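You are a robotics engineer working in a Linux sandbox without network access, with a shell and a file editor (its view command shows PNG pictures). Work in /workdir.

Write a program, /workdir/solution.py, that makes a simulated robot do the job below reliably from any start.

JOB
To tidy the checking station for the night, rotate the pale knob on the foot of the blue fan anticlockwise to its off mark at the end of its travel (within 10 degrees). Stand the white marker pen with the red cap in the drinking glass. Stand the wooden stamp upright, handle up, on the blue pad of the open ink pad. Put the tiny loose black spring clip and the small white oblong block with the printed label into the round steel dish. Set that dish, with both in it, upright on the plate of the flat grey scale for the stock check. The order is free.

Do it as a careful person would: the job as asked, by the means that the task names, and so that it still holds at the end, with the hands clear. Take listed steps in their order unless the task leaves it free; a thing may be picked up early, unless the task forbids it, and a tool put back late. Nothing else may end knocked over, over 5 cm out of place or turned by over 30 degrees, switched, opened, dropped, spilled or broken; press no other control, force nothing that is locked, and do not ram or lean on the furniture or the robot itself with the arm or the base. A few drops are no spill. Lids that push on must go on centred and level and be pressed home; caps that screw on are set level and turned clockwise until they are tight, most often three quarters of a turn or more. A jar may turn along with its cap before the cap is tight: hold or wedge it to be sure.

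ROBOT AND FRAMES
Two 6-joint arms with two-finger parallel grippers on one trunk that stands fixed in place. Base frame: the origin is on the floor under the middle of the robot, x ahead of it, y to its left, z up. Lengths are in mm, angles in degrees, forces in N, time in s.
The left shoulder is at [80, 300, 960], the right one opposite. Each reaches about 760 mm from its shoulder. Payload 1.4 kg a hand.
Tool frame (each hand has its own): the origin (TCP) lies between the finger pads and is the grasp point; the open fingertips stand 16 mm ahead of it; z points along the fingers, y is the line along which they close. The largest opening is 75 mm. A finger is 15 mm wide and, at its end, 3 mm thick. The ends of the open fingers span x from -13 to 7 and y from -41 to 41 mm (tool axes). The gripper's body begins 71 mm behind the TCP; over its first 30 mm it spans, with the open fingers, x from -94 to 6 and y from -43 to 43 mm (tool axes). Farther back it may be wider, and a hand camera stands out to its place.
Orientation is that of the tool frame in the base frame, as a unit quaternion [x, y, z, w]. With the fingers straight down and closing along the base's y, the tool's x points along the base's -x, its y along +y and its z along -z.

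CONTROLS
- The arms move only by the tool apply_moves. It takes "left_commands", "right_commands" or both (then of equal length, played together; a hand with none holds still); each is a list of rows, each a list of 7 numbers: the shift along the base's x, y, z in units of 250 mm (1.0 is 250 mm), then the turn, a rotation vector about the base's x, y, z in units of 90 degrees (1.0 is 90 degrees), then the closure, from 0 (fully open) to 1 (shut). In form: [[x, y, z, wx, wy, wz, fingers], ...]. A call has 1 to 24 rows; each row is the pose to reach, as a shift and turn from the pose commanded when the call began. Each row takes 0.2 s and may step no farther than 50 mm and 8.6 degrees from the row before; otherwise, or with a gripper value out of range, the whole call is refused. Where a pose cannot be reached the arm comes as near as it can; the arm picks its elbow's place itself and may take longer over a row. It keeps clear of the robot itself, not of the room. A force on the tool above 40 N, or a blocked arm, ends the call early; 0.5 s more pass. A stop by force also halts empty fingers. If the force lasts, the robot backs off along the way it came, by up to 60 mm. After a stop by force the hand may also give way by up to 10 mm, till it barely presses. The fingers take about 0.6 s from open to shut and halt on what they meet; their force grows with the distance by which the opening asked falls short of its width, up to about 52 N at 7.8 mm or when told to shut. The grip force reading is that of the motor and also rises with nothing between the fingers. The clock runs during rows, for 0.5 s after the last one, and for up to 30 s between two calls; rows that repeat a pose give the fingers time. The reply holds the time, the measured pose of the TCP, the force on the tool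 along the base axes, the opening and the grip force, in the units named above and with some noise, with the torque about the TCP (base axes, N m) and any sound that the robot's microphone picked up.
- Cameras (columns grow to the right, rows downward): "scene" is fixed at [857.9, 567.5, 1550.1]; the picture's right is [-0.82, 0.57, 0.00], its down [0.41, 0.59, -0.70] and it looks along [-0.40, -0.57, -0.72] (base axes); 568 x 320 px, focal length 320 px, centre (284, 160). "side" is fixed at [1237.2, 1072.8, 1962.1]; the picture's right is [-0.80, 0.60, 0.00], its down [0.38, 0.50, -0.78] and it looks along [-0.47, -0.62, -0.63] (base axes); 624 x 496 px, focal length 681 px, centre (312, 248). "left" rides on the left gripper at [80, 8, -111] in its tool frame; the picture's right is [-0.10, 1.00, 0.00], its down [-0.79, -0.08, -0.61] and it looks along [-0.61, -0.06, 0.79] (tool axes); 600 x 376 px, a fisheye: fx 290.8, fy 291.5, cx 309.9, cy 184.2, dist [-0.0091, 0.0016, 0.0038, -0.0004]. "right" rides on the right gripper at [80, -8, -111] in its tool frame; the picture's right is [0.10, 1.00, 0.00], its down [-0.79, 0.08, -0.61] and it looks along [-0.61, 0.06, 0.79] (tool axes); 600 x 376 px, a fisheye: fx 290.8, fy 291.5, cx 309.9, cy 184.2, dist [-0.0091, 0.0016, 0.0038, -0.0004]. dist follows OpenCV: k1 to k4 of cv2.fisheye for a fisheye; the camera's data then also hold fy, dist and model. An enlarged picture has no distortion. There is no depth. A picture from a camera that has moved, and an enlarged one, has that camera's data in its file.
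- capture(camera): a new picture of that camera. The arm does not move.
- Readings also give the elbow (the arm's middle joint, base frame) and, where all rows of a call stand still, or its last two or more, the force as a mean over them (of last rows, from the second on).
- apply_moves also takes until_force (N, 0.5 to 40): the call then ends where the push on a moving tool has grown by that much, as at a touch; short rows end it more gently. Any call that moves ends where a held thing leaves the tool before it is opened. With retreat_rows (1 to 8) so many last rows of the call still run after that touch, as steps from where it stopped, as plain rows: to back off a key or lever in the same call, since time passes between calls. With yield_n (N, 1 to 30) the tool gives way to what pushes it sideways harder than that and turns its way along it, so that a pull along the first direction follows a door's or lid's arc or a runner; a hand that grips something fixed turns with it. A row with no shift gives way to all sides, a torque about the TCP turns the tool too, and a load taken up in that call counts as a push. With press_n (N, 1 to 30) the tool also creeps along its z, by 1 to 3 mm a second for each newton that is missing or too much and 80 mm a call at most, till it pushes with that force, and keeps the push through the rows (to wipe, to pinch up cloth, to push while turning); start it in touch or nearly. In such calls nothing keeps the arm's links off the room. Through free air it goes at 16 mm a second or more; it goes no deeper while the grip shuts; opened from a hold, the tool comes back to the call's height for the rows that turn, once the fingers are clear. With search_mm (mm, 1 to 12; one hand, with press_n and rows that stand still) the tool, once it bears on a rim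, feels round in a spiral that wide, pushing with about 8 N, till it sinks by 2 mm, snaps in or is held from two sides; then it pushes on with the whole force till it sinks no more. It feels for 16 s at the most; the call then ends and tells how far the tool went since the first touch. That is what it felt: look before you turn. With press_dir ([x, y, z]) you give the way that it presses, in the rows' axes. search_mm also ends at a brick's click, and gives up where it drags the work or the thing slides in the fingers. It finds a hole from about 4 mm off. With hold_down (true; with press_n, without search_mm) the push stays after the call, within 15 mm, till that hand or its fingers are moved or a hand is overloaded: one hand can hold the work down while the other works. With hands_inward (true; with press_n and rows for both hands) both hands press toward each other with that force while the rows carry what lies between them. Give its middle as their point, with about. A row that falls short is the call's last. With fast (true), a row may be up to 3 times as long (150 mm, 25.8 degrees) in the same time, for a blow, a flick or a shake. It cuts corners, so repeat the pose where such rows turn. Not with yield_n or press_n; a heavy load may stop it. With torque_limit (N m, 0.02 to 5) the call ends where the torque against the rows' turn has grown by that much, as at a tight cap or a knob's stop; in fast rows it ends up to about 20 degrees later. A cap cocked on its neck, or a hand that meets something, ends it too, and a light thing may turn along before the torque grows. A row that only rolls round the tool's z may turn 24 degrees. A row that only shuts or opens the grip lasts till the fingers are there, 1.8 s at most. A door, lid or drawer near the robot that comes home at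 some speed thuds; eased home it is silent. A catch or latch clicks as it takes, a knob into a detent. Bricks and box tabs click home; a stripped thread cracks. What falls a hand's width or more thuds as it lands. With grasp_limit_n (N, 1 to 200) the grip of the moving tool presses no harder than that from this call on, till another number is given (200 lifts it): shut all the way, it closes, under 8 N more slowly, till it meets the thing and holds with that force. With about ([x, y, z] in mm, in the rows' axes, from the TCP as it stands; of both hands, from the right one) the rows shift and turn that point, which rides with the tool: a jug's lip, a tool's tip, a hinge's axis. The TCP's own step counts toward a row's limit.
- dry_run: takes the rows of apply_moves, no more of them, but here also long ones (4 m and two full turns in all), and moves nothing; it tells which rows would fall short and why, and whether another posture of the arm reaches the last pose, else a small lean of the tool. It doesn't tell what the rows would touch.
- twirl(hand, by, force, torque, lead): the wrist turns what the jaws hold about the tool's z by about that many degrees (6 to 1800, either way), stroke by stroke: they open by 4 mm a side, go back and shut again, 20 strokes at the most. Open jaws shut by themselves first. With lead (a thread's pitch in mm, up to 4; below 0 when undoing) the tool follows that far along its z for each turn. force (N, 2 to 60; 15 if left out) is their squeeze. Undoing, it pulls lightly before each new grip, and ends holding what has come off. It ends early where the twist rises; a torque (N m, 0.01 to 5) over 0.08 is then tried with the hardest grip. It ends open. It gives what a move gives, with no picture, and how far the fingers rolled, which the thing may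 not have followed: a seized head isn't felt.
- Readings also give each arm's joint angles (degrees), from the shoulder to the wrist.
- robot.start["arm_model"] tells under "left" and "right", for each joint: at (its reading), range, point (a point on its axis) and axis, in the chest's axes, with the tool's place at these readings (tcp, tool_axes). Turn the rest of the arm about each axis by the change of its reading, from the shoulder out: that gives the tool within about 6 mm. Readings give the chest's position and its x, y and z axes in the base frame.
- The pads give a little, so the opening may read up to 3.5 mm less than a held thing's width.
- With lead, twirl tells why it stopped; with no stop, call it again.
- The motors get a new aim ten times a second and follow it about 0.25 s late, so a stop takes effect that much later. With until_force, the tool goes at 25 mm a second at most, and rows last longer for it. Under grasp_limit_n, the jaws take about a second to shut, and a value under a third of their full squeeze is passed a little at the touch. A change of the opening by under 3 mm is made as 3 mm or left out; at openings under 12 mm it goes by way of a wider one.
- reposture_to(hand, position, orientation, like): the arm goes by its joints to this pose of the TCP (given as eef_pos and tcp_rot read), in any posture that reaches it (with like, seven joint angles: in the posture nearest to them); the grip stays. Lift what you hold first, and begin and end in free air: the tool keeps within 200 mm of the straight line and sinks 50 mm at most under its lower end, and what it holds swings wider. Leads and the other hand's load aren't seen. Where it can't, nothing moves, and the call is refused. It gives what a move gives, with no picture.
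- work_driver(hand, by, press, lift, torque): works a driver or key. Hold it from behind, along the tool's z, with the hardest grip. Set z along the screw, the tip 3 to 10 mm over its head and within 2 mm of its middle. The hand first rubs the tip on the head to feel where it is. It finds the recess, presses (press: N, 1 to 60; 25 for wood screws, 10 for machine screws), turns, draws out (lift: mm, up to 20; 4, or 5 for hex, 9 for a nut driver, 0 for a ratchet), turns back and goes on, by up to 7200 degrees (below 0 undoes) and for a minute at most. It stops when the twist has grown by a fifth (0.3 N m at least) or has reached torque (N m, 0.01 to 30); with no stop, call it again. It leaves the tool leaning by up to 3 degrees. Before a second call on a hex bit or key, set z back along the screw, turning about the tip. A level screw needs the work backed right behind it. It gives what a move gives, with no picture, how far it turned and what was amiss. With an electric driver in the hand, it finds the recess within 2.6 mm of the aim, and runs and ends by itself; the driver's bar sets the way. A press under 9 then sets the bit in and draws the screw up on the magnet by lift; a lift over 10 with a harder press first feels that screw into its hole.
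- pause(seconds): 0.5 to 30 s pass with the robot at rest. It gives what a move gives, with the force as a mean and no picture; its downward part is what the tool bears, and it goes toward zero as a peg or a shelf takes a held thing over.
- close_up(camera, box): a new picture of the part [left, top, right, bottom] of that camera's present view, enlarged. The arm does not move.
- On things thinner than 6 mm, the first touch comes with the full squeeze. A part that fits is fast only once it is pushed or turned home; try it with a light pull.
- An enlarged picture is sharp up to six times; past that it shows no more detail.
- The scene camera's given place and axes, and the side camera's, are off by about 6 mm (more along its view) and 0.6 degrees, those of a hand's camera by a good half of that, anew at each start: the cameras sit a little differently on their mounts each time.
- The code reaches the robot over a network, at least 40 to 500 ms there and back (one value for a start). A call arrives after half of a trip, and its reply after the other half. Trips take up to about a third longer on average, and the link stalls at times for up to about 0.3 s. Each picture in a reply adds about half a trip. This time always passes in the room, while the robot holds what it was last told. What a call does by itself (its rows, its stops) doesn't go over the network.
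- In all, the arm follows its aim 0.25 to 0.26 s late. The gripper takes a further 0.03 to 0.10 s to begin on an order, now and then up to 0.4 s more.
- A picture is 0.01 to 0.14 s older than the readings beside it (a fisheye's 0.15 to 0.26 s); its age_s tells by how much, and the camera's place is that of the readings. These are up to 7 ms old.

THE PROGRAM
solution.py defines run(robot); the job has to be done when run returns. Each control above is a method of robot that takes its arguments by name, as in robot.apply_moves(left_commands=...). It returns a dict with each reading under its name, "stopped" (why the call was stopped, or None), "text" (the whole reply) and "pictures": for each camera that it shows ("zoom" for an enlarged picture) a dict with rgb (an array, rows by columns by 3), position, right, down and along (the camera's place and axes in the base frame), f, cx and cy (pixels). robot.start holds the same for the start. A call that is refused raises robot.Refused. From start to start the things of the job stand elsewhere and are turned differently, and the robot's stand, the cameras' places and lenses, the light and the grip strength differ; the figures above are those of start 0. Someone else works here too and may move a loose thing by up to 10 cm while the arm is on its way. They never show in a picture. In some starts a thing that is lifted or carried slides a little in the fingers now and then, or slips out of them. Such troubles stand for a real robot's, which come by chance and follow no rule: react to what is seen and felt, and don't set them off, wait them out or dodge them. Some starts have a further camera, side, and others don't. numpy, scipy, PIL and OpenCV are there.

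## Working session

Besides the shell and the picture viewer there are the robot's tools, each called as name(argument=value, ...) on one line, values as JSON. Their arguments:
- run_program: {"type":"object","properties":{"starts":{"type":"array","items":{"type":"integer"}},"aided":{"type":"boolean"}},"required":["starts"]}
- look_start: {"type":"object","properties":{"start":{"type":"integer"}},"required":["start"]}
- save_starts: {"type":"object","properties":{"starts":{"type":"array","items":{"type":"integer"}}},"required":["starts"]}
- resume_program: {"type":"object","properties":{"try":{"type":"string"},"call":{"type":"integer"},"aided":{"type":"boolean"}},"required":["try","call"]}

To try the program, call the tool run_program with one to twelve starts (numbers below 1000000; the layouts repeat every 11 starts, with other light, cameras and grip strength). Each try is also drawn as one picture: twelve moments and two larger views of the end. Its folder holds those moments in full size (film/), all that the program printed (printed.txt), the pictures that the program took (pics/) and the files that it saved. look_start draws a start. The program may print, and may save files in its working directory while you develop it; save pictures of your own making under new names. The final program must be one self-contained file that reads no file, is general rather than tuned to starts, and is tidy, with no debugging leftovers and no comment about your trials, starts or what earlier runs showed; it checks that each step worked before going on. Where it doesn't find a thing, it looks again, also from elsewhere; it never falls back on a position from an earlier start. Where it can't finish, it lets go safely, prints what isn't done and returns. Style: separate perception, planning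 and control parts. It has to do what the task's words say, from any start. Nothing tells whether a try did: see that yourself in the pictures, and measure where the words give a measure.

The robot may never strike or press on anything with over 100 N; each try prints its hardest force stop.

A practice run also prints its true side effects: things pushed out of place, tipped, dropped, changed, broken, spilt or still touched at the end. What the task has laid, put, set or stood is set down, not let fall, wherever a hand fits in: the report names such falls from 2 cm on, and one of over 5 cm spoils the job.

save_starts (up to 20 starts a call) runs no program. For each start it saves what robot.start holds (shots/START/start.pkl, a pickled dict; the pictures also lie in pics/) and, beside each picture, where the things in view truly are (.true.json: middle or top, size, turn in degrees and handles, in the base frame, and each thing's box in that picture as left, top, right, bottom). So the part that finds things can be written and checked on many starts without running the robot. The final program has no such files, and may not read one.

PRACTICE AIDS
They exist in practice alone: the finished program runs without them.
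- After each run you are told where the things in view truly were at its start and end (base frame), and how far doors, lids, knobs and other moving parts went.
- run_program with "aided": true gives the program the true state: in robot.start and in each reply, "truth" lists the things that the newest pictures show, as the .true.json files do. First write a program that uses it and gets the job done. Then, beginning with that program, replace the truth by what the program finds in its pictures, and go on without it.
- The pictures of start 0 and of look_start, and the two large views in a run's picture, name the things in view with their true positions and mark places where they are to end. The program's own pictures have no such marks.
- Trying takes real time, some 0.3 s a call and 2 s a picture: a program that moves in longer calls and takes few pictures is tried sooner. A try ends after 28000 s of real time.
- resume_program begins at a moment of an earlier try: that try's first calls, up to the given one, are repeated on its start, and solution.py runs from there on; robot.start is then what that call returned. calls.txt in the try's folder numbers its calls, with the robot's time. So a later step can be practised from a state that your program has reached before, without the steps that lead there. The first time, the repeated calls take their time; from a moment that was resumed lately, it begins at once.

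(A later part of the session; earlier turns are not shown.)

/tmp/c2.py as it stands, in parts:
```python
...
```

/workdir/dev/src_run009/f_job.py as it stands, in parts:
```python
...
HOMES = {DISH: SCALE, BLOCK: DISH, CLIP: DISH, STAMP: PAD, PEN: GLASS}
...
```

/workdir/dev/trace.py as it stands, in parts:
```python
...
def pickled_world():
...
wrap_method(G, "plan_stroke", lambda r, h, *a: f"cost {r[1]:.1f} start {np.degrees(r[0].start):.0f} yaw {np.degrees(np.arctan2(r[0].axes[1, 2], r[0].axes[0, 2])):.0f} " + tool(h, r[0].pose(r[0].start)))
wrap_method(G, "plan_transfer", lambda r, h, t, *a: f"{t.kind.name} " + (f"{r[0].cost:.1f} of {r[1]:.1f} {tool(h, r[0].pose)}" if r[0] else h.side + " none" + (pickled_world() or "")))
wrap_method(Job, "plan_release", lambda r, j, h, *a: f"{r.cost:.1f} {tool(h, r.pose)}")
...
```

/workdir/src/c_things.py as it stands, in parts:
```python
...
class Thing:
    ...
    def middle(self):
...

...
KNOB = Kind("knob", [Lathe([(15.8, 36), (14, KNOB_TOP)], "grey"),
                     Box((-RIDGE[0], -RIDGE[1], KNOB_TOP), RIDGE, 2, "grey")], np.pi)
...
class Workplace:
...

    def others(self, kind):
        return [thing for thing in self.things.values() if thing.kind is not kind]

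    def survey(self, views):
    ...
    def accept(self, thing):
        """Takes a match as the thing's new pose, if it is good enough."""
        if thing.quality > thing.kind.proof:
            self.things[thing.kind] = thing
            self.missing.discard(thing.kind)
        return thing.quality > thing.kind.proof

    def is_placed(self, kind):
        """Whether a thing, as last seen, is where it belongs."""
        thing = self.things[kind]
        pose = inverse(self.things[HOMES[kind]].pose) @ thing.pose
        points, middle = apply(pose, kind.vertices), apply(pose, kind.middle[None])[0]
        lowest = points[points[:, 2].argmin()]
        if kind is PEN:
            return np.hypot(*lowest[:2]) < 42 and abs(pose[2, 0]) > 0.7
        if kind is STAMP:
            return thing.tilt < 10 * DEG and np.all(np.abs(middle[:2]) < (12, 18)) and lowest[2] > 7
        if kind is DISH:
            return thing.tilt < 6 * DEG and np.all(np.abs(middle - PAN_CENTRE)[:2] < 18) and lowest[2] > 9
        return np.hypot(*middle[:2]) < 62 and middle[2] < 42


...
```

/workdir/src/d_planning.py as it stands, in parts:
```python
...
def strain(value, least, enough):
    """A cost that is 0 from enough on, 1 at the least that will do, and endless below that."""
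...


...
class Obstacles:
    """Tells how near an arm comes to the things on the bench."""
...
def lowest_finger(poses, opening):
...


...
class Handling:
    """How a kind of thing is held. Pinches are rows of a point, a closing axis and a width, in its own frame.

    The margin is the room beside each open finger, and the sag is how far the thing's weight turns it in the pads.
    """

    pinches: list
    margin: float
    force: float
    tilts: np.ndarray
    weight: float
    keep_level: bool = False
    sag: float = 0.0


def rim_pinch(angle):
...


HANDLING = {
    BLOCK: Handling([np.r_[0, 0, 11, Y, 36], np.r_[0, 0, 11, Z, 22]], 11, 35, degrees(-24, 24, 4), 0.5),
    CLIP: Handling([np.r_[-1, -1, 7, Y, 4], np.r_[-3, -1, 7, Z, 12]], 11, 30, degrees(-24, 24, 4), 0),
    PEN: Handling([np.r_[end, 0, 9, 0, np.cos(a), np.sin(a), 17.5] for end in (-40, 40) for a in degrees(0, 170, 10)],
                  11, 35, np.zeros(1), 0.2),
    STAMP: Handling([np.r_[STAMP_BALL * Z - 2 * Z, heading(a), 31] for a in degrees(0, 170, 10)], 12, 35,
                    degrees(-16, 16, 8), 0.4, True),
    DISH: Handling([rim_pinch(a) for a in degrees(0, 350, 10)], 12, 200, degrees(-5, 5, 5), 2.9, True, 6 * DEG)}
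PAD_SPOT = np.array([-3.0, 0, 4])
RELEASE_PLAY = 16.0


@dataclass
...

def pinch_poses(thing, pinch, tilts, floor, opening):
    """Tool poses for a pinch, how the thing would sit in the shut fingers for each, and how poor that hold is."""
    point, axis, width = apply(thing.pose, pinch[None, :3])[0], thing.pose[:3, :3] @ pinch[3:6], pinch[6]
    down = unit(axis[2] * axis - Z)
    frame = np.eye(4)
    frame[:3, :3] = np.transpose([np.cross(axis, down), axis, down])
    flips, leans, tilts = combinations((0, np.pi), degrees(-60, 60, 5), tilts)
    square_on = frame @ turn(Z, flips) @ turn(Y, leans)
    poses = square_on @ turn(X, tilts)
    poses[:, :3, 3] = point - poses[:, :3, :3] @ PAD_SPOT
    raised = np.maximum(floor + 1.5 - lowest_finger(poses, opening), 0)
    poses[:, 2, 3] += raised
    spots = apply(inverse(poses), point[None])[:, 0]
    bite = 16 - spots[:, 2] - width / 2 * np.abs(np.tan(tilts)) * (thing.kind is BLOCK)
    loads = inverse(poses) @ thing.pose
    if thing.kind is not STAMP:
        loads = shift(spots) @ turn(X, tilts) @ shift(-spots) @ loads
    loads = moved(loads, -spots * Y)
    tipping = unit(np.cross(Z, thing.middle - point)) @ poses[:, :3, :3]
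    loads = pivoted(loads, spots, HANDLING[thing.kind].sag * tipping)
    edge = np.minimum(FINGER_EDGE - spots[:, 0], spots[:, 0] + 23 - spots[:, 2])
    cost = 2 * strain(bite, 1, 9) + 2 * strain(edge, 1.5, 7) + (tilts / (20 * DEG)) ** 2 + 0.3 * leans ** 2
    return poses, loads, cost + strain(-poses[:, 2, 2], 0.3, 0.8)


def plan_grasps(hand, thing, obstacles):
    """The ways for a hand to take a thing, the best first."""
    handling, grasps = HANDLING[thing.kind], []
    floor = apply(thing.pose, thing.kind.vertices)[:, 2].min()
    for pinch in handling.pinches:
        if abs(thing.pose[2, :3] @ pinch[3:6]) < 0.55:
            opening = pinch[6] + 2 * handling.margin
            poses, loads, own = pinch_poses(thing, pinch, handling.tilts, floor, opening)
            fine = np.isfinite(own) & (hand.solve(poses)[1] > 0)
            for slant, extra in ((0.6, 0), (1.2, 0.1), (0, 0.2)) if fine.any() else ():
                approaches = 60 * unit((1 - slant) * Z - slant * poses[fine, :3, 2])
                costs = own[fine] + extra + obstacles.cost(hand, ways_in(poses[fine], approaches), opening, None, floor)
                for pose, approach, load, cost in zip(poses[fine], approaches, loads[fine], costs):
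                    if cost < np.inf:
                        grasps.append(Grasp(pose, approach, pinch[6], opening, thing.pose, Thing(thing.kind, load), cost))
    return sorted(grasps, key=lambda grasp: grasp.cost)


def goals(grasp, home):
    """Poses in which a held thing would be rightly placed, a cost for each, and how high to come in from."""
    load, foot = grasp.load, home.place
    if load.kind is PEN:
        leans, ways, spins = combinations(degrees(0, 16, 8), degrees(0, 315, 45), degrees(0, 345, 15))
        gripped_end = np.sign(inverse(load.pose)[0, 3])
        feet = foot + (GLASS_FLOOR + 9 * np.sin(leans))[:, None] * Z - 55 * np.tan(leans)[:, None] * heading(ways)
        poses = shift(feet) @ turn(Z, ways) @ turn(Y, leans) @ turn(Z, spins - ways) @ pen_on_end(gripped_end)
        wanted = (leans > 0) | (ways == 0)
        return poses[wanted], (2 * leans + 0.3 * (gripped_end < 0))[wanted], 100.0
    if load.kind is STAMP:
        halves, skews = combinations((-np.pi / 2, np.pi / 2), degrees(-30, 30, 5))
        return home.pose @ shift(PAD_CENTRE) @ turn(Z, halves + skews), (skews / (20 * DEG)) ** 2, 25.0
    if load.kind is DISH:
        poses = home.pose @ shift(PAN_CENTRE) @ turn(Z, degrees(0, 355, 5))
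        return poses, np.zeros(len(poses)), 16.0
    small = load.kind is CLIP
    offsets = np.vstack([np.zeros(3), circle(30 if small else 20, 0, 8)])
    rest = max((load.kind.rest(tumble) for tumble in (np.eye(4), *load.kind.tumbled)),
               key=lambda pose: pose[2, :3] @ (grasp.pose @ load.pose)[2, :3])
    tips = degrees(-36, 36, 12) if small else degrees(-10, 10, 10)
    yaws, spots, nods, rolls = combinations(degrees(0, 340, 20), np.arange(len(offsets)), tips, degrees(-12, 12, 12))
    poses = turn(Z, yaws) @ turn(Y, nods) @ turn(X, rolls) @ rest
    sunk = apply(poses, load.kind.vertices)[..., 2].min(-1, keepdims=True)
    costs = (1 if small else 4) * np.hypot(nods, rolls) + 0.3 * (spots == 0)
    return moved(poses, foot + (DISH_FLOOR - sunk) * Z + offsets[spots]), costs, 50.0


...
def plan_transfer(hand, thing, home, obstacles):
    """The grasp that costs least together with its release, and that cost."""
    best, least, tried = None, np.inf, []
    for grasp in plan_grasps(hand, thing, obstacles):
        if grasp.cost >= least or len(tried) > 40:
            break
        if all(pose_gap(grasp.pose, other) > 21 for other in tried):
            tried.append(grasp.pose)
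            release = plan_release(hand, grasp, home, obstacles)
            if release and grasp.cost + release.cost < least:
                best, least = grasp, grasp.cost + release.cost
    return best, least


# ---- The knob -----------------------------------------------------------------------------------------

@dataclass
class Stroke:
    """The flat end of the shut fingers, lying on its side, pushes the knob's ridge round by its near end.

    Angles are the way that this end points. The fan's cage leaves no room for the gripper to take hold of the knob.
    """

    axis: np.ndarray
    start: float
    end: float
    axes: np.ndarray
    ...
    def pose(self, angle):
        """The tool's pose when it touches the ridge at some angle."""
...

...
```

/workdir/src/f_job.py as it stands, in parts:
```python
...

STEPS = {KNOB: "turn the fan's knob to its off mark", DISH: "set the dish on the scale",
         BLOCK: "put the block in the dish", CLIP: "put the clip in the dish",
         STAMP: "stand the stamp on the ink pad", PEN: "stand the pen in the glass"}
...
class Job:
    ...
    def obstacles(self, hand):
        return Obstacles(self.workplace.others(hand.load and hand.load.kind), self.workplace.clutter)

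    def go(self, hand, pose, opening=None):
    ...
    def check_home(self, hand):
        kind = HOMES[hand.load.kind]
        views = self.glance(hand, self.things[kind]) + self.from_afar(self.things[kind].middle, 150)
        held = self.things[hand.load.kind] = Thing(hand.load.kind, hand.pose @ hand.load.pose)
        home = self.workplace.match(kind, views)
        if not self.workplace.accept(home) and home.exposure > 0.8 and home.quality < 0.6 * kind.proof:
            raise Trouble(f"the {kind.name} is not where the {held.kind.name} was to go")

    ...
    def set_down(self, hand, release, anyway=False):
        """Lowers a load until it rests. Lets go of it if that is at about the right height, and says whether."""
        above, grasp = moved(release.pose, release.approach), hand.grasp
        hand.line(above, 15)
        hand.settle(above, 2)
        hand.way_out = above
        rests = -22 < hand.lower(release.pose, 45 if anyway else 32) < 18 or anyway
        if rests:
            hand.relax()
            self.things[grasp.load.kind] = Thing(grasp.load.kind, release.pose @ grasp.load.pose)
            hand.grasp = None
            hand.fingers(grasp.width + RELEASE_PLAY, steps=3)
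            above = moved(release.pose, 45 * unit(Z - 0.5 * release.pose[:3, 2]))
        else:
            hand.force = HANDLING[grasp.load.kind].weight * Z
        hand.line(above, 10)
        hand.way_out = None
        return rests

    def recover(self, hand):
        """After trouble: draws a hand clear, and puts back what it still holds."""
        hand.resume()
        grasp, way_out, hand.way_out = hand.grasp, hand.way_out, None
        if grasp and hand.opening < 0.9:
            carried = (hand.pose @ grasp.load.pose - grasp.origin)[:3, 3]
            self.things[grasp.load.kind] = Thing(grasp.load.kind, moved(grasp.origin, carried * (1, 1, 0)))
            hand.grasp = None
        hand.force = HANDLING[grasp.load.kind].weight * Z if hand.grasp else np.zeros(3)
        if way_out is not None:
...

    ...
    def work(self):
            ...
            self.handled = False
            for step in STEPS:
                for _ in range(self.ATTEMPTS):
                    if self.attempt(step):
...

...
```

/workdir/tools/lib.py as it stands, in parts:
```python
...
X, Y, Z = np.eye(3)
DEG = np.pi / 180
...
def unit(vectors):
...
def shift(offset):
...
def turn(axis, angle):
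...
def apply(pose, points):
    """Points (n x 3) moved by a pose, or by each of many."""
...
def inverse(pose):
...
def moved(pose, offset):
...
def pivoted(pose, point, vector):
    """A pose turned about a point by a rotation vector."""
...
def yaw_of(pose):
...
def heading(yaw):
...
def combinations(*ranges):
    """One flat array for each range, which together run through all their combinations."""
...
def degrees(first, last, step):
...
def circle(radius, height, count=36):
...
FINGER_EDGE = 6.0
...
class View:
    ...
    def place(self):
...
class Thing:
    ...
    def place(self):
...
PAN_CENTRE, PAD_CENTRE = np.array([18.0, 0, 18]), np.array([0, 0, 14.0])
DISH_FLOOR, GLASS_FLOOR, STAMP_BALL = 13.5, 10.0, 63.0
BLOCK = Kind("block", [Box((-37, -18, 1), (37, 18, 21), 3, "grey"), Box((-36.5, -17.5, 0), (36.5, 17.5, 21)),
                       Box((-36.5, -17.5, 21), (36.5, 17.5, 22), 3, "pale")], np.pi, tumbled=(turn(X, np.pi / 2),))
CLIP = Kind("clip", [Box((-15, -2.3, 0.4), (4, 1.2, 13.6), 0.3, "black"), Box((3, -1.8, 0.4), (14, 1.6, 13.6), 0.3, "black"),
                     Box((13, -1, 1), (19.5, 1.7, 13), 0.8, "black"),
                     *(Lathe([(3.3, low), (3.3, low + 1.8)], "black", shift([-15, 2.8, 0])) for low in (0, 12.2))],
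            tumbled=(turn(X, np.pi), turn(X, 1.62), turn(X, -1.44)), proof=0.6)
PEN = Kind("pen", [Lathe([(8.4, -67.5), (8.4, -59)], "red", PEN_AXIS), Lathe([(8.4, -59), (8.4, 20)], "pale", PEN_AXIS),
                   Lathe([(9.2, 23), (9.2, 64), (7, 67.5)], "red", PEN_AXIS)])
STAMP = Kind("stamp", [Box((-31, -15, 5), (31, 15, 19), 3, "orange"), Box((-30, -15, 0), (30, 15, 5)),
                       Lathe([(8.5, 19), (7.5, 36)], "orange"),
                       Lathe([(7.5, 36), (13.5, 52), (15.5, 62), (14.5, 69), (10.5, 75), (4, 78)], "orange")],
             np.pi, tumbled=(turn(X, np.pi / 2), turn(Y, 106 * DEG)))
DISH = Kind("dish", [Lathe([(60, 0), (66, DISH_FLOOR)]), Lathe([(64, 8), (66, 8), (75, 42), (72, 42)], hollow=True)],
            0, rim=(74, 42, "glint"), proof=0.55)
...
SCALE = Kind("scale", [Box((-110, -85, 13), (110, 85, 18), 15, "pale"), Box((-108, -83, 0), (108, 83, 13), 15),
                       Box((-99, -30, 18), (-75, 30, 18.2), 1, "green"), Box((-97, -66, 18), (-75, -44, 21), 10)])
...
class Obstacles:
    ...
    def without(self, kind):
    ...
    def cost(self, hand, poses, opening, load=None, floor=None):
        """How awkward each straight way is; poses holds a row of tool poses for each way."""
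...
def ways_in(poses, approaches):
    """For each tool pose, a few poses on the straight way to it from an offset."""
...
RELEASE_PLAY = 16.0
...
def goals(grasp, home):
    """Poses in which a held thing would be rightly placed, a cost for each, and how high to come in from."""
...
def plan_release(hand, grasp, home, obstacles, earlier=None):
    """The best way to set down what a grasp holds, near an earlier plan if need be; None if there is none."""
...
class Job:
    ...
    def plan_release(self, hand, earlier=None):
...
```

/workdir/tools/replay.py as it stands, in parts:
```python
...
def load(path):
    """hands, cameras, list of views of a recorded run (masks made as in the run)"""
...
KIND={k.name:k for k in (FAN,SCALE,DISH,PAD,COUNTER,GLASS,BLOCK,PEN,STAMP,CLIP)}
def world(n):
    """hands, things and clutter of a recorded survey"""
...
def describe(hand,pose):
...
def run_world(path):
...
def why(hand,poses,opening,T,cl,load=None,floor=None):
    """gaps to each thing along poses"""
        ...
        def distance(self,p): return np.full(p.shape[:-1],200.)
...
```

```bash
cd /workdir && python - <<'EOF'
import re
p='src/d_planning.py'; s=open(p).read()
s=s.replace('''    The margin is the room beside each open finger, and the sag is how far the thing's weight turns it in the pads.
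    """

    pinches: list
    margin: float
    force: float
    tilts: np.ndarray
    weight: float
    keep_level: bool = False
    sag: float = 0.0
''','''    The margin is the room beside each open finger. Tilts and skews are how far the fingers may be out of square with
    the thing, which they then turn as they shut. The sag is how far its weight turns it in the pads.
    """

    pinches: list
    margin: float
    force: float
    weight: float
    tilts: np.ndarray = (0.0,)
    skews: np.ndarray = (0.0,)
    keep_level: bool = False
    sag: float = 0.0
''')
old=s[s.index('HANDLING = {'):s.index('PAD_SPOT =')]
s=s.replace(old,'''HANDLING = {
    BLOCK: Handling([np.r_[0, 0, 11, Y, 36], np.r_[0, 0, 11, Z, 22]], 11, 35, 0.5, degrees(-24, 24, 4),
                    degrees(-14, 14, 14)),
    CLIP: Handling([np.r_[-1, -1, 7, Y, 4], np.r_[-3, -1, 7, Z, 12]], 11, 30, 0.0, degrees(-24, 24, 4),
                   degrees(-45, 45, 15)),
    PEN: Handling([np.r_[end, 0, 9, 0, np.cos(angle), np.sin(angle), 17.5]
                   for end in (-40, 40) for angle in degrees(0, 170, 10)], 11, 35, 0.2, skews=degrees(-20, 20, 20)),
    STAMP: Handling([np.r_[STAMP_BALL * Z - 2 * Z, heading(angle), 31] for angle in degrees(0, 170, 10)], 12, 35, 0.4,
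                    degrees(-16, 16, 8), keep_level=True),
    DISH: Handling([rim_pinch(angle) for angle in degrees(0, 350, 10)], 12, 200, 2.9, degrees(-5, 5, 5),
                   keep_level=True, sag=6 * DEG)}
''')
old=s[s.index('def pinch_poses'):s.index('def plan_grasps')]
s=s.replace(old,'''def pinch_poses(thing, pinch, floor, opening):
    """Tool poses for a pinch, how the thing would sit in the shut fingers for each, and how poor that hold is."""
    handling = HANDLING[thing.kind]
    point, axis, width = apply(thing.pose, pinch[None, :3])[0], thing.pose[:3, :3] @ pinch[3:6], pinch[6]
    down = unit(axis[2] * axis - Z)
    frame = np.eye(4)
    frame[:3, :3] = np.transpose([np.cross(axis, down), axis, down])
    flips, skews, leans, tilts = combinations((0, np.pi), handling.skews, degrees(-70, 70, 5), handling.tilts)
    poses = frame @ turn(Z, flips + skews) @ turn(Y, leans) @ turn(X, tilts)
    poses[:, :3, 3] = point - poses[:, :3, :3] @ PAD_SPOT
    poses[:, 2, 3] += np.maximum(floor + 1.5 - lowest_finger(poses, opening), 0)
    spots = apply(inverse(poses), point[None])[:, 0]
    loads = inverse(poses) @ thing.pose
    if thing.kind is not STAMP:
        loads = pivoted(loads, spots, np.cos(flips)[:, None] * np.cross(axis @ poses[:, :3, :3], Y))
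    tipping = unit(np.cross(Z, thing.middle - point)) @ poses[:, :3, :3]
    loads = pivoted(moved(loads, -spots * Y), spots, handling.sag * tipping)
    bite = 16 - spots[:, 2] - width / 2 * np.abs(np.tan(tilts)) * (thing.kind is BLOCK)
    edge = np.minimum(FINGER_EDGE - spots[:, 0], spots[:, 0] + 23 - spots[:, 2])
    hold = 2 * strain(bite, 1, 9) + 2 * strain(edge, 1.5, 7) + strain(-poses[:, 2, 2], 0.25, 0.8) + 0.3 * leans ** 2
    return poses, loads, hold + (tilts / (20 * DEG)) ** 2 + np.abs(skews) / (15 * DEG)


''')
s=s.replace("pinch_poses(thing, pinch, handling.tilts, floor, opening)","pinch_poses(thing, pinch, floor, opening)")
open(p,'w').write(s)
p='src/f_job.py'; s=open(p).read()
open(p,'w').write(s)
EOF
python build.py lib; cat > /tmp/mc.py <<'EOF'
import sys; sys.path.insert(0,'/workdir/tools')
from replay import *
kind=KIND[sys.argv[1]]; rng=np.random.default_rng(int(sys.argv[2])); N=int(sys.argv[3]); placed=len(sys.argv)>4
res=[]
for i in range(N):
    n=100+i%11; hands,T,cl=world(n)
    if placed or kind in (BLOCK,PEN,STAMP): T[DISH]=Thing(DISH,T[SCALE].pose@shift(PAN_CENTRE))
    while True:
        d=rng.uniform(60,100)*heading(rng.uniform(0,7)); yaw=rng.uniform(-.5,.5)
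        t=Thing(kind,moved(pivoted(T[kind].pose,T[kind].place,yaw*Z),d)); P=apply(t.pose,kind.skin)
        if P[:,0].min()>285 and min(o.distance(P).min() for o in T.values() if o.kind is not kind)>15 and cl.distance(P).min()>15: break
    T[kind]=t; ob=Obstacles(T.values(),cl); t0=time.process_time()
    r={s:plan_transfer(h,t,T[HOMES[kind]],ob) for s,h in hands.items()}
    s=min(r,key=lambda s:r[s][1]); g,c=r[s]; res.append(c)
    near=min((o for o in T.values() if o.kind is not kind),key=lambda o:o.distance(P).min())
    if c>5: print(n,t.place[:2].round(),f"yaw {np.degrees(yaw_of(t.pose)):.0f} near {near.kind.name} {near.distance(P).min():.0f} cpu {time.process_time()-t0:.0f}",g and f"{s[0]} {g.cost:.1f} of {c:.1f} {describe(hands[s],g.pose)}" or f"NONE {[len(plan_grasps(h,t,ob)) for h in hands.values()]}",flush=True)
print(kind.name,np.sort(res).round(1))
EOF
export OMP_NUM_THREADS=1; python /tmp/c2.py 100 101 103 105; (python /tmp/mc.py clip 1 33 > /tmp/o1 2>&1 & python /tmp/mc.py block 1 33 > /tmp/o2 2>&1; wait); cat /tmp/o1 /tmp/o2
```

```text
100 {'dish': (array([490., -52.]), 0), 'ink pad': (array([469., 109.]), 1), 'counter': (array([710., -15.]), 4), 'clip': (array([639.,  -6.]), -34)}
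  l 42 4.2 obst 1.2 p45 j5 -18 j6 -18 r8 tilt 0 clip in tool [ 2.5  2.9 11.7] room 8; dish 19/12.0; ink pad 19/12.0; clip 25/6.9
101 {'dish': (array([ 494., -100.]), 0), 'ink pad': (array([464.,  97.]), -28), 'counter': (array([708., -56.]), 4), 'clip': (array([640., -49.]), -35)}
  l 7 6.9 obst 4.9 p45 j5 -3 j6 -3 r2 tilt 0 clip in tool [ 2.5  2.9 11.7] room 2; dish 8/9.9; ink pad 20/12.0; clip 26/6.4
  r 16 8.2 obst 4.3 p34 j5 16 j6 51 r2 tilt 14 clip in tool [ 2.   2.9 15.5] room 2; dish 8/8.7; clip 43/7.9
103 {'dish': (array([512., -54.]), 0), 'ink pad': (array([530., 160.]), 71), 'counter': (array([731., -12.]), 4), 'clip': (array([660.,  -5.]), -31)}
  l 9 5.7 obst 3.1 p45 j5 -9 j6 -4 r3 tilt -3 clip in tool [ 3.   2.9 12.3] room 3; dish 12/12.0; ink pad 22/12.0; clip 26/7.1
105 {'dish': (array([ 443., -209.]), -1), 'ink pad': (array([424.,  47.]), 0), 'counter': (array([ 661., -169.]), 0), 'clip': (array([ 591., -162.]), -32)}
  r 605 1.7 obst 0.5 p25 j5 18 j6 47 r14 tilt 0 clip in tool [-0.6  2.9 13. ] room 14; clip 43/7.0
101 [670.  15.] yaw -8 near counter 21 cpu 1 l 4.6 of 7.7 p45 j5 9 j6 14 r2
103 [640.  76.] yaw -12 near glass 53 cpu 2 l 2.2 of 6.2 p35 j5 6 j6 9 r11
110 [647. -49.] yaw -40 near scale 32 cpu 1 r 5.9 of 5.9 p36 j5 16 j6 55 r5
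104 [665.  80.] yaw -43 near counter 16 cpu 1 NONE [0, 0]
108 [662. -69.] yaw -31 near fan 26 cpu 1 r 5.4 of 5.4 p38 j5 16 j6 44 r4
101 [676.  26.] yaw -9 near counter 30 cpu 1 l 4.7 of 7.9 p45 j5 7 j6 12 r2
103 [639.  76.] yaw -45 near counter 51 cpu 1 l 5.1 of 6.0 p36 j5 9 j6 -17 r11
104 [662. -60.] yaw -50 near fan 37 cpu 1 r 8.0 of 8.0 p28 j5 8 j6 -108 r5
110 [716. 109.] yaw -19 near counter 23 cpu 1 l 6.6 of 6.7 p50 j5 -3 j6 -2 r7
clip [1.2 1.4 1.7 1.8 2.  2.1 2.1 2.2 2.2 2.3 2.4 2.4 2.7 2.7 3.1 3.1 3.3 3.4 3.6 3.9 4.1 4.6 5.  5.  5.4 5.9 6.  6.2 6.7 7.7 7.9 8.  inf]
103 [ 642. -325.] yaw 92 near fan 63 cpu 1 r 7.6 of 7.6 p46 j5 -43 j6 -77 r9
108 [ 658. -249.] yaw 102 near fan 19 cpu 0 r 7.5 of 9.7 p41 j5 37 j6 -107 r8
101 [ 644. -320.] yaw 93 near fan 17 cpu 1 r 7.9 of 7.9 p46 j5 -44 j6 -78 r7
block [0.  0.  0.  0.  0.  0.  0.  0.  0.  0.  0.  0.  0.1 0.1 0.1 0.1 0.1 0.1 0.1 0.1 0.2 0.3 0.5 0.5 0.5 1.6 1.7 1.7 2.  3.4 7.6 7.9 9.7]
```

```bash
cd /workdir && export OMP_NUM_THREADS=1; (python /tmp/mc.py pen 1 44 > /tmp/o1 2>&1; python /tmp/mc.py dish 1 22 >> /tmp/o1 2>&1 ) & (python /tmp/mc.py stamp 1 44 > /tmp/o2 2>&1;  python /tmp/mc.py clip 2 44 placed >> /tmp/o2 2>&1); wait; cat /tmp/o1 /tmp/o2
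```

```text
pen [0.1 0.1 0.1 0.1 0.1 0.1 0.1 0.1 0.1 0.1 0.1 0.1 0.1 0.1 0.1 0.1 0.1 0.1 0.1 0.1 0.1 0.1 0.1 0.3 0.3 0.4 0.4 0.4 0.4 0.4 0.4 0.4 0.4 0.4 0.4 0.4 0.4 0.7 0.8 1.  1.  1.2
 1.4 2.4]
dish [0.1 0.1 0.2 0.2 0.2 0.2 0.2 0.2 0.2 0.2 0.2 0.2 0.2 0.2 0.2 0.2 0.2 0.2 0.2 0.2 0.2 0.2]
stamp [0.  0.  0.  0.  0.  0.  0.  0.  0.  0.  0.  0.  0.  0.1 0.1 0.1 0.1 0.1 0.1 0.1 0.1 0.1 0.1 0.1 0.1 0.1 0.2 0.2 0.2 0.2 0.2 0.2 0.2 0.2 0.2 0.2 0.2 0.2 0.3 0.3 0.3 0.3
 0.6 0.9]
103 [680.  59.] yaw -25 near counter 16 cpu 1 l 5.1 of 5.1 p45 j5 1 j6 -2 r9
104 [626.  69.] yaw -59 near scale 38 cpu 2 l 5.2 of 5.2 p34 j5 -4 j6 -30 r15
107 [614. -85.] yaw -49 near fan 20 cpu 2 r 5.4 of 5.4 p28 j5 19 j6 66 r5
110 [722. 108.] yaw -10 near counter 24 cpu 0 l 7.6 of 7.6 p50 j5 6 j6 5 r3
101 [ 652. -122.] yaw -58 near counter 28 cpu 1 r 8.4 of 8.4 p36 j5 14 j6 51 r14
104 [630. 102.] yaw -58 near glass 17 cpu 1 l 9.0 of 9.0 p36 j5 8 j6 -17 r18
107 [628.  70.] yaw -46 near counter 24 cpu 1 l 5.6 of 5.6 p36 j5 9 j6 -17 r13
110 [650. -34.] yaw -53 near scale 37 cpu 1 NONE [0, 0]
103 [637. -84.] yaw -32 near scale 19 cpu 2 r 5.6 of 5.6 p32 j5 15 j6 47 r6
106 [570.  -9.] yaw -53 near scale 18 cpu 5 r 6.3 of 6.3 p17 j5 1 j6 78 r5
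104 [638. -79.] yaw -54 near scale 27 cpu 2 r 8.2 of 8.2 p34 j5 17 j6 53 r8
clip [1.2 1.3 1.4 1.5 1.5 1.5 1.5 1.7 1.9 1.9 2.  2.  2.  2.1 2.1 2.1 2.1 2.2 2.3 2.4 2.4 2.4 2.4 2.5 2.7 3.1 3.2 3.2 3.4 3.6 4.2 4.7 4.8 5.1 5.2 5.4 5.6 5.6 6.3 7.6 8.2 8.4
 9.  inf]
```

```bash
cd /workdir && cat > /tmp/c3.py <<'EOF'
import sys; sys.path.insert(0,'/workdir/tools')
from replay import *
hands,T,cl=run_world('runs/012_start100/world_249.pkl'); h=hands['left']; ob=Obstacles(T.values(),cl)
g=plan_grasps(h,T[CLIP],ob)[0]
targets,own,height=goals(g,T[DISH]); poses=targets@inverse(g.load.pose); floor=apply(targets[0],CLIP.vertices)[:,2].min(); op=g.width+RELEASE_PLAY
own2=own+strain(lowest_finger(poses,op)-floor,-4,1); c=ob.without(CLIP).cost(h,poses[:,None],op,g.load,floor)
print(len(poses),np.isfinite(own2).sum(),np.isfinite(own2+c).sum())
i=np.argsort(own2+c)[:5]
for k in i: print(own2[k].round(1),c[k].round(1),describe(h,poses[k]),targets[k,:3,3]-T[DISH].place,why(h,ways_in(poses[k][None],50*Z[None])[0],op,T,cl,g.load,floor))
print(plan_release(h,g,T[DISH],ob))
for n in (103,104,108):
    hands,T,cl=world(n); h=hands['left']; ob=Obstacles(T.values(),cl); g,c=plan_transfer(h,T[CLIP],T[DISH],ob); r=plan_release(h,g,T[DISH],ob)
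    print(n,c,T[DISH].place,describe(h,r.pose),why(h,ways_in(r.pose[None],50*Z[None])[0],op,T,cl,g.load,773.5))
EOF
OMP_NUM_THREADS=1 python /tmp/c3.py
```

```text
3402 3402 0
1.0 inf p82 j5 42 j6 19 r21 [-0.72 -1.86 24.8 ] room 21; fan -34/43.5; scale -34/25.5; dish -34/-0.7; ink pad -34/43.5; counter -34/43.5; glass -34/43.5; block -34/-9.0; pen -34/43.5; stamp -34/43.5; clutter -34/43.5; bench -34/43.5
0.9 inf p81 j5 53 j6 14 r31 [-0.49 -1.9  24.26] room 31; fan -33/43.5; scale -33/25.5; dish -33/-0.9; ink pad -33/43.5; counter -33/43.5; glass -33/43.5; block -33/-9.0; pen -33/43.5; stamp -33/43.5; clutter -33/43.5; bench -33/43.5
1.0 inf p82 j5 63 j6 9 r24 [-0.25 -1.86 23.86] room 24; fan -34/43.5; scale -34/25.5; dish -34/-1.0; ink pad -34/43.5; counter -34/43.5; glass -34/43.5; block -34/-9.0; pen -34/43.5; stamp -34/43.5; clutter -34/43.5; bench -34/43.5
0.8 inf p70 j5 36 j6 29 r44 [-0.71 -1.86 21.61] room 44; fan -5/43.5; scale -5/25.5; dish -5/4.7; ink pad -5/43.5; counter -5/43.5; glass -5/43.5; block -5/-9.0; pen -5/43.5; stamp -5/43.5; clutter -5/43.5; bench -5/43.5
0.7 inf p69 j5 47 j6 26 r39 [-0.55 -1.9  20.94] room 39; fan -3/43.5; scale -3/25.5; dish -3/5.3; ink pad -3/43.5; counter -3/43.5; glass -3/43.5; block -3/-9.0; pen -3/43.5; stamp -3/43.5; clutter -3/43.5; bench -3/43.5
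None
103 7.241160171152745 [ 481.77 -279.95  760.  ] p58 j5 3 j6 16 r7 room 6; fan 9/25.5; scale 9/25.5; dish 9/8.3; ink pad 9/25.5; counter 9/25.5; glass 9/25.5; block 9/25.5; pen 9/25.5; stamp 9/25.5; clutter 9/25.5; bench 9/25.5
104 5.936129919139146 [ 480.03 -270.76  760.  ] p58 j5 5 j6 18 r9 room 8; fan 9/25.5; scale 9/25.5; dish 9/9.4; ink pad 9/25.5; counter 9/25.5; glass 9/25.5; block 9/25.5; pen 9/25.5; stamp 9/25.5; clutter 9/25.5; bench 9/25.5
108 4.995661517811824 [ 465.07 -267.33  760.  ] p46 j5 3 j6 20 r5 room 2; dish 28/9.7
```

```bash
cd /workdir && python - <<'EOF'
p='src/d_planning.py'; s=open(p).read()
s=s.replace('''    offsets = np.vstack([np.zeros(3), circle(30 if small else 20, 0, 8)])
''','''    offsets = np.vstack([np.zeros(3), circle(20, 0, 8), circle(40, 0, 12 if small else 0)])
''')
s=s.replace('''    costs = (1 if small else 4) * np.hypot(nods, rolls) + 0.3 * (spots == 0)
''','''    costs = (1 if small else 4) * np.hypot(nods, rolls) + (40 - np.linalg.norm(offsets, axis=-1)[spots]) / 100
''')
s=s.replace('''[:500]''','''[:900]''')
open(p,'w').write(s)

p='src/c_things.py'; s=open(p).read()
s=s.replace('''    def others(self, kind):
        return [thing for thing in self.things.values() if thing.kind is not kind]
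''','''    def others(self, *kinds):
        return [thing for thing in self.things.values() if thing.kind not in kinds]

    def contents(self, kind):
        """The kinds of thing that lie in the dish, if that is what is asked about."""
        return [part for part in self.things if kind is DISH is HOMES.get(part) and DISH in self.things and self.is_placed(part)]

    def note(self, thing):
        """Notes a thing's new pose. What lies in it has gone along."""
        for part in self.contents(thing.kind):
            self.things[part].pose = thing.pose @ inverse(self.things[DISH].pose) @ self.things[part].pose
        self.things[thing.kind] = thing
''')
s=s.replace('''            self.things[thing.kind] = thing
            self.missing.discard''','''            self.note(thing)
            self.missing.discard''')
open(p,'w').write(s)

p='src/f_job.py'; s=open(p).read()
s=s.replace('''        return Obstacles(self.workplace.others(hand.load and hand.load.kind), self.workplace.clutter)
''','''        carried = [hand.load.kind, *self.workplace.contents(hand.load.kind)] if hand.load else []
        return Obstacles(self.workplace.others(*carried), self.workplace.clutter)
''')
s=s.replace('''        held = self.things[hand.load.kind] = Thing(hand.load.kind, hand.pose @ hand.load.pose)
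''','''        held = Thing(hand.load.kind, hand.pose @ hand.load.pose)
        self.workplace.note(held)
''')
s=s.replace('''            self.things[grasp.load.kind] = Thing(grasp.load.kind, release.pose @ grasp.load.pose)
''','''            self.workplace.note(Thing(grasp.load.kind, release.pose @ grasp.load.pose))
''')
s=s.replace('''            self.things[grasp.load.kind] = Thing(grasp.load.kind, moved(grasp.origin, carried * (1, 1, 0)))
''','''            self.workplace.note(Thing(grasp.load.kind, moved(grasp.origin, carried * (1, 1, 0))))
''')
s=s.replace('''STEPS = {KNOB: "turn the fan's knob to its off mark", DISH: "set the dish on the scale",
         BLOCK: "put the block in the dish", CLIP: "put the clip in the dish",''','''STEPS = {KNOB: "turn the fan's knob to its off mark", DISH: "set the dish on the scale",
         CLIP: "put the clip in the dish", BLOCK: "put the block in the dish",''')
open(p,'w').write(s)
EOF
sed -n 268,284p src/c_things.py; cat src/b_cameras.py | sed -n 1,140p
```

```text
        used += step
        thing.pose = moved(pivoted(thing.pose, thing.middle, step @ freedom[:, 3:]), step @ freedom[:, :3])
    shown = 0.0
    for view in views:
        _, _, offsets, evidence, share, pixel = sightlines(thing, view, others, 2.0)
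        if share > 0.25:
            shown += evidence[:, np.abs(offsets) < 1.2 + pixel / 2].max(1).mean() * share / (0.5 + pixel)
            thing.exposure += share / (0.5 + pixel)
    thing.quality = shown / max(thing.exposure, 0.25)
    return thing


def edge_equations(thing, view, others, reach):
    """How a thing's edge points move across their edges with its pose, how far they should, and how surely."""
    points, normals, offsets, evidence, share, pixel = sightlines(thing, view, others, reach)
    favoured = evidence * (1 - 0.4 * (offsets / offsets[-1]) ** 2)
    peak = evidence ** 3 * (np.abs(offsets - offsets[favoured.argmax(1), None]) < 1.0 + pixel)
# ======================================================================================================
# Perception: cameras and self-calibration
# ======================================================================================================

def camera_pose(picture):
    pose = shift(picture["position"])
    axes = np.transpose([picture["right"], picture["down"], picture["along"]])
    pose[:3, :3] = Rotation.from_matrix(axes).as_matrix()
    return pose


def blur(image, sigma):
    return cv2.GaussianBlur(image, (0, 0), sigma)


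def sample(image, pixels):
    """An image's values at an array (rows x columns x 2) of pixel positions; 0 outside of it."""
    return cv2.remap(image, np.clip(pixels, -9e3, 9e3).astype(np.float32), None, cv2.INTER_LINEAR)


def fill_hull(image, pixels, value):
    cv2.fillConvexPoly(image, cv2.convexHull(np.clip(pixels, -3e3, 3e3).round().astype(np.int32)), value)


def square(size):
    return np.ones((size, size), np.uint8)


def bench_wood(rgb):
    """Which pixels have the bench's brown."""
    red, green, blue = cv2.split(np.log(blur(rgb.astype(np.float32), 1.0) + 4))
    return (red - green > 0.13) & (red - green < 0.6) & (green - blue > 0.06) & (green - blue < 0.6) & (red > 3.5)


@dataclass
class Grid:
    """Square cells over a rectangle of the base frame's plan; rows run along x."""

    low: np.ndarray
    high: np.ndarray
    cell: float

    @property
    def shape(self):
        return tuple(np.ceil((self.high - self.low) / self.cell).astype(int))

    def places(self, cells):
        return self.low + self.cell * np.asarray(cells, float)

    def pixels(self, points):
        return ((points[..., :2] - self.low) / self.cell)[..., ::-1]


@dataclass(eq=False)
class Station:
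    """A place from which pictures were taken: as read, and as best known."""

    read: np.ndarray
    pose: np.ndarray
    side: str = None
    joints: np.ndarray = None
    drift: np.ndarray = None


class Balance:
    """Takes a camera's brightness and colour cast out of its pictures, by the colour that it sees the bench in."""

    WOOD = np.array([0, 0.21, 0.2])

    def __init__(self):
        self.offset = np.zeros(3, np.float32)

    def tints(self, rgb):
        """Log brightness over that of the wood, log red over green and log green over blue."""
        mix = np.array([[1 / 3, 1, 0], [1 / 3, -1, 1], [1 / 3, 0, -1]], np.float32)
        return np.log(rgb.astype(np.float32) + 4) @ mix - self.offset

    def learn(self, views):
        grid, wood = Grid(np.array([340.0, -300.0]), np.array([780.0, 450.0]), 5.0), []
        for view in views:
            pixels, coarseness = view.plan_pixels(grid, BENCH)
            seen = (sample(view.clear * bench_wood(view.rgb), pixels) > 0.99) & (coarseness < 4)
            wood.append(sample(view.rgb, pixels)[seen])
        self.offset += np.median(self.tints(np.vstack(wood)), 0) - self.WOOD


class View:
    """A picture, with its lens and the station that it was taken from."""

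    def __init__(self, picture, station, balance):
        self.balance = balance
        self.rgb = np.ascontiguousarray(picture["rgb"][..., :3], np.uint8)
        self.station = station
        self.focal = np.array([picture["f"], picture.get("fy", picture["f"])])
        self.centre = np.array([picture["cx"], picture["cy"]]) - 0.5
        self.bend = np.array(picture["dist"]) if picture.get("model") == "fisheye" else None
        self.size = np.array(self.rgb.shape[1::-1])
        self.clear = cv2.erode((self.rgb.max(-1) > 0).astype(np.float32), square(5), borderValue=0)

    @property
    def place(self):
        return self.station.pose[:3, 3]

    def tints(self, pixels, stride):
        """The balanced tints at pixel positions that lie about stride pixels apart."""
        return self.balance.tints(sample(blur(self.rgb, max(0.45 * stride, 0.6)), pixels))

    def shows(self, corners):
        """The share of a box, given by its corners, that is in plain view."""
        points = np.vstack([corners, (corners + corners.mean(0)) / 2])
        return sample(self.clear, self.project(points)[None]).mean()

    def stretch(self, angle):
        return 1 + angle ** 2 * np.polyval(self.bend[::-1], angle ** 2)

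    def project(self, points):
        local = (points - self.place) @ self.station.pose[:3, :3]
        if self.bend is None:
            return local[..., :2] / np.maximum(local[..., 2:], 1.0) * self.focal + self.centre
        angle = np.minimum(np.arctan2(np.linalg.norm(local[..., :2], axis=-1, keepdims=True), local[..., 2:]), 2.0)
        return unit(local[..., :2]) * angle * self.stretch(angle) * self.focal + self.centre

    def rays(self, pixels):
        """The directions, in the camera's own axes, that pixels look along."""
        flat = (pixels - self.centre) / self.focal
        if self.bend is None:
            return unit(np.concatenate([flat, np.ones_like(flat[..., :1])], -1))
        angle = radius = np.linalg.norm(flat, axis=-1, keepdims=True)
        for _ in range(5):
            angle = radius / self.stretch(angle)
        return np.concatenate([unit(flat) * np.sin(angle), np.cos(angle)], -1)

    def plan_pixels(self, grid, height):
        """Where the cells of a grid at some height lie in the picture, and how many mm a pixel spans there."""
        stride = 4
        rows, columns = grid.shape
        spans = [np.arange(-1, count // stride + 2) * stride + (stride - 1) / 2 for count in grid.shape]
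        places = grid.places(np.stack(np.meshgrid(*spans, indexing="ij"), -1))
        points = np.dstack([places, np.full(places.shape[:2], height)])
        grain = np.sum((points - self.place) ** 2, -1) / max(self.place[2] - height, 1.0) / self.focal[0]
```

```bash
cd /workdir && python - <<'EOF'
p='src/d_planning.py'; s=open(p).read()
s=s.replace('''    return best, least


# ---- The knob''','''    return best, least


def clip_goes_first(hands, workplace):
    """Whether the clip is easier to bring to the dish where that stands now than once it is on the scale."""
    def cost(dish):
        obstacles = Obstacles([dish, *workplace.others(DISH)], workplace.clutter)
        return min(plan_transfer(hand, workplace.things[CLIP], dish, obstacles)[1] for hand in hands)

    if workplace.missing & {CLIP, DISH, SCALE} or workplace.is_placed(DISH):
        return False
    return cost(workplace.things[DISH]) < cost(Thing(DISH, workplace.things[SCALE].pose @ shift(PAN_CENTRE)))


# ---- The knob''')
open(p,'w').write(s)
p='src/c_things.py'; s=open(p).read()
s=s.replace("return np.hypot(*middle[:2]) < 62 and middle[2] < 42","return np.hypot(*middle[:2]) < 62 and 0 < middle[2] < 42")
s=s.replace('''        return [part for part in self.things if kind is DISH is HOMES.get(part) and DISH in self.things and self.is_placed(part)]
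''','''        parts = (CLIP, BLOCK) if kind is DISH and DISH in self.things else ()
        return [part for part in parts if part in self.things and self.is_placed(part)]
''')
open(p,'w').write(s)
p='src/f_job.py'; s=open(p).read()
s=s.replace('''            for step in STEPS:
                for _ in range(self.ATTEMPTS):''','''            steps = list(STEPS)
            if clip_goes_first(self.hands.values(), self.workplace):
                steps.insert(steps.index(DISH), CLIP)
            for step in steps:
                for _ in range(self.ATTEMPTS):''')
open(p,'w').write(s)
p='dev/trace.py'; s=open(p).read()
s=s.replace('''else h.side + " none" + (pickled_world() or "")))''','''else h.side + " none"))''')
open(p,'w').write(s)
EOF
python build.py trace
```

```text
(no output)
```

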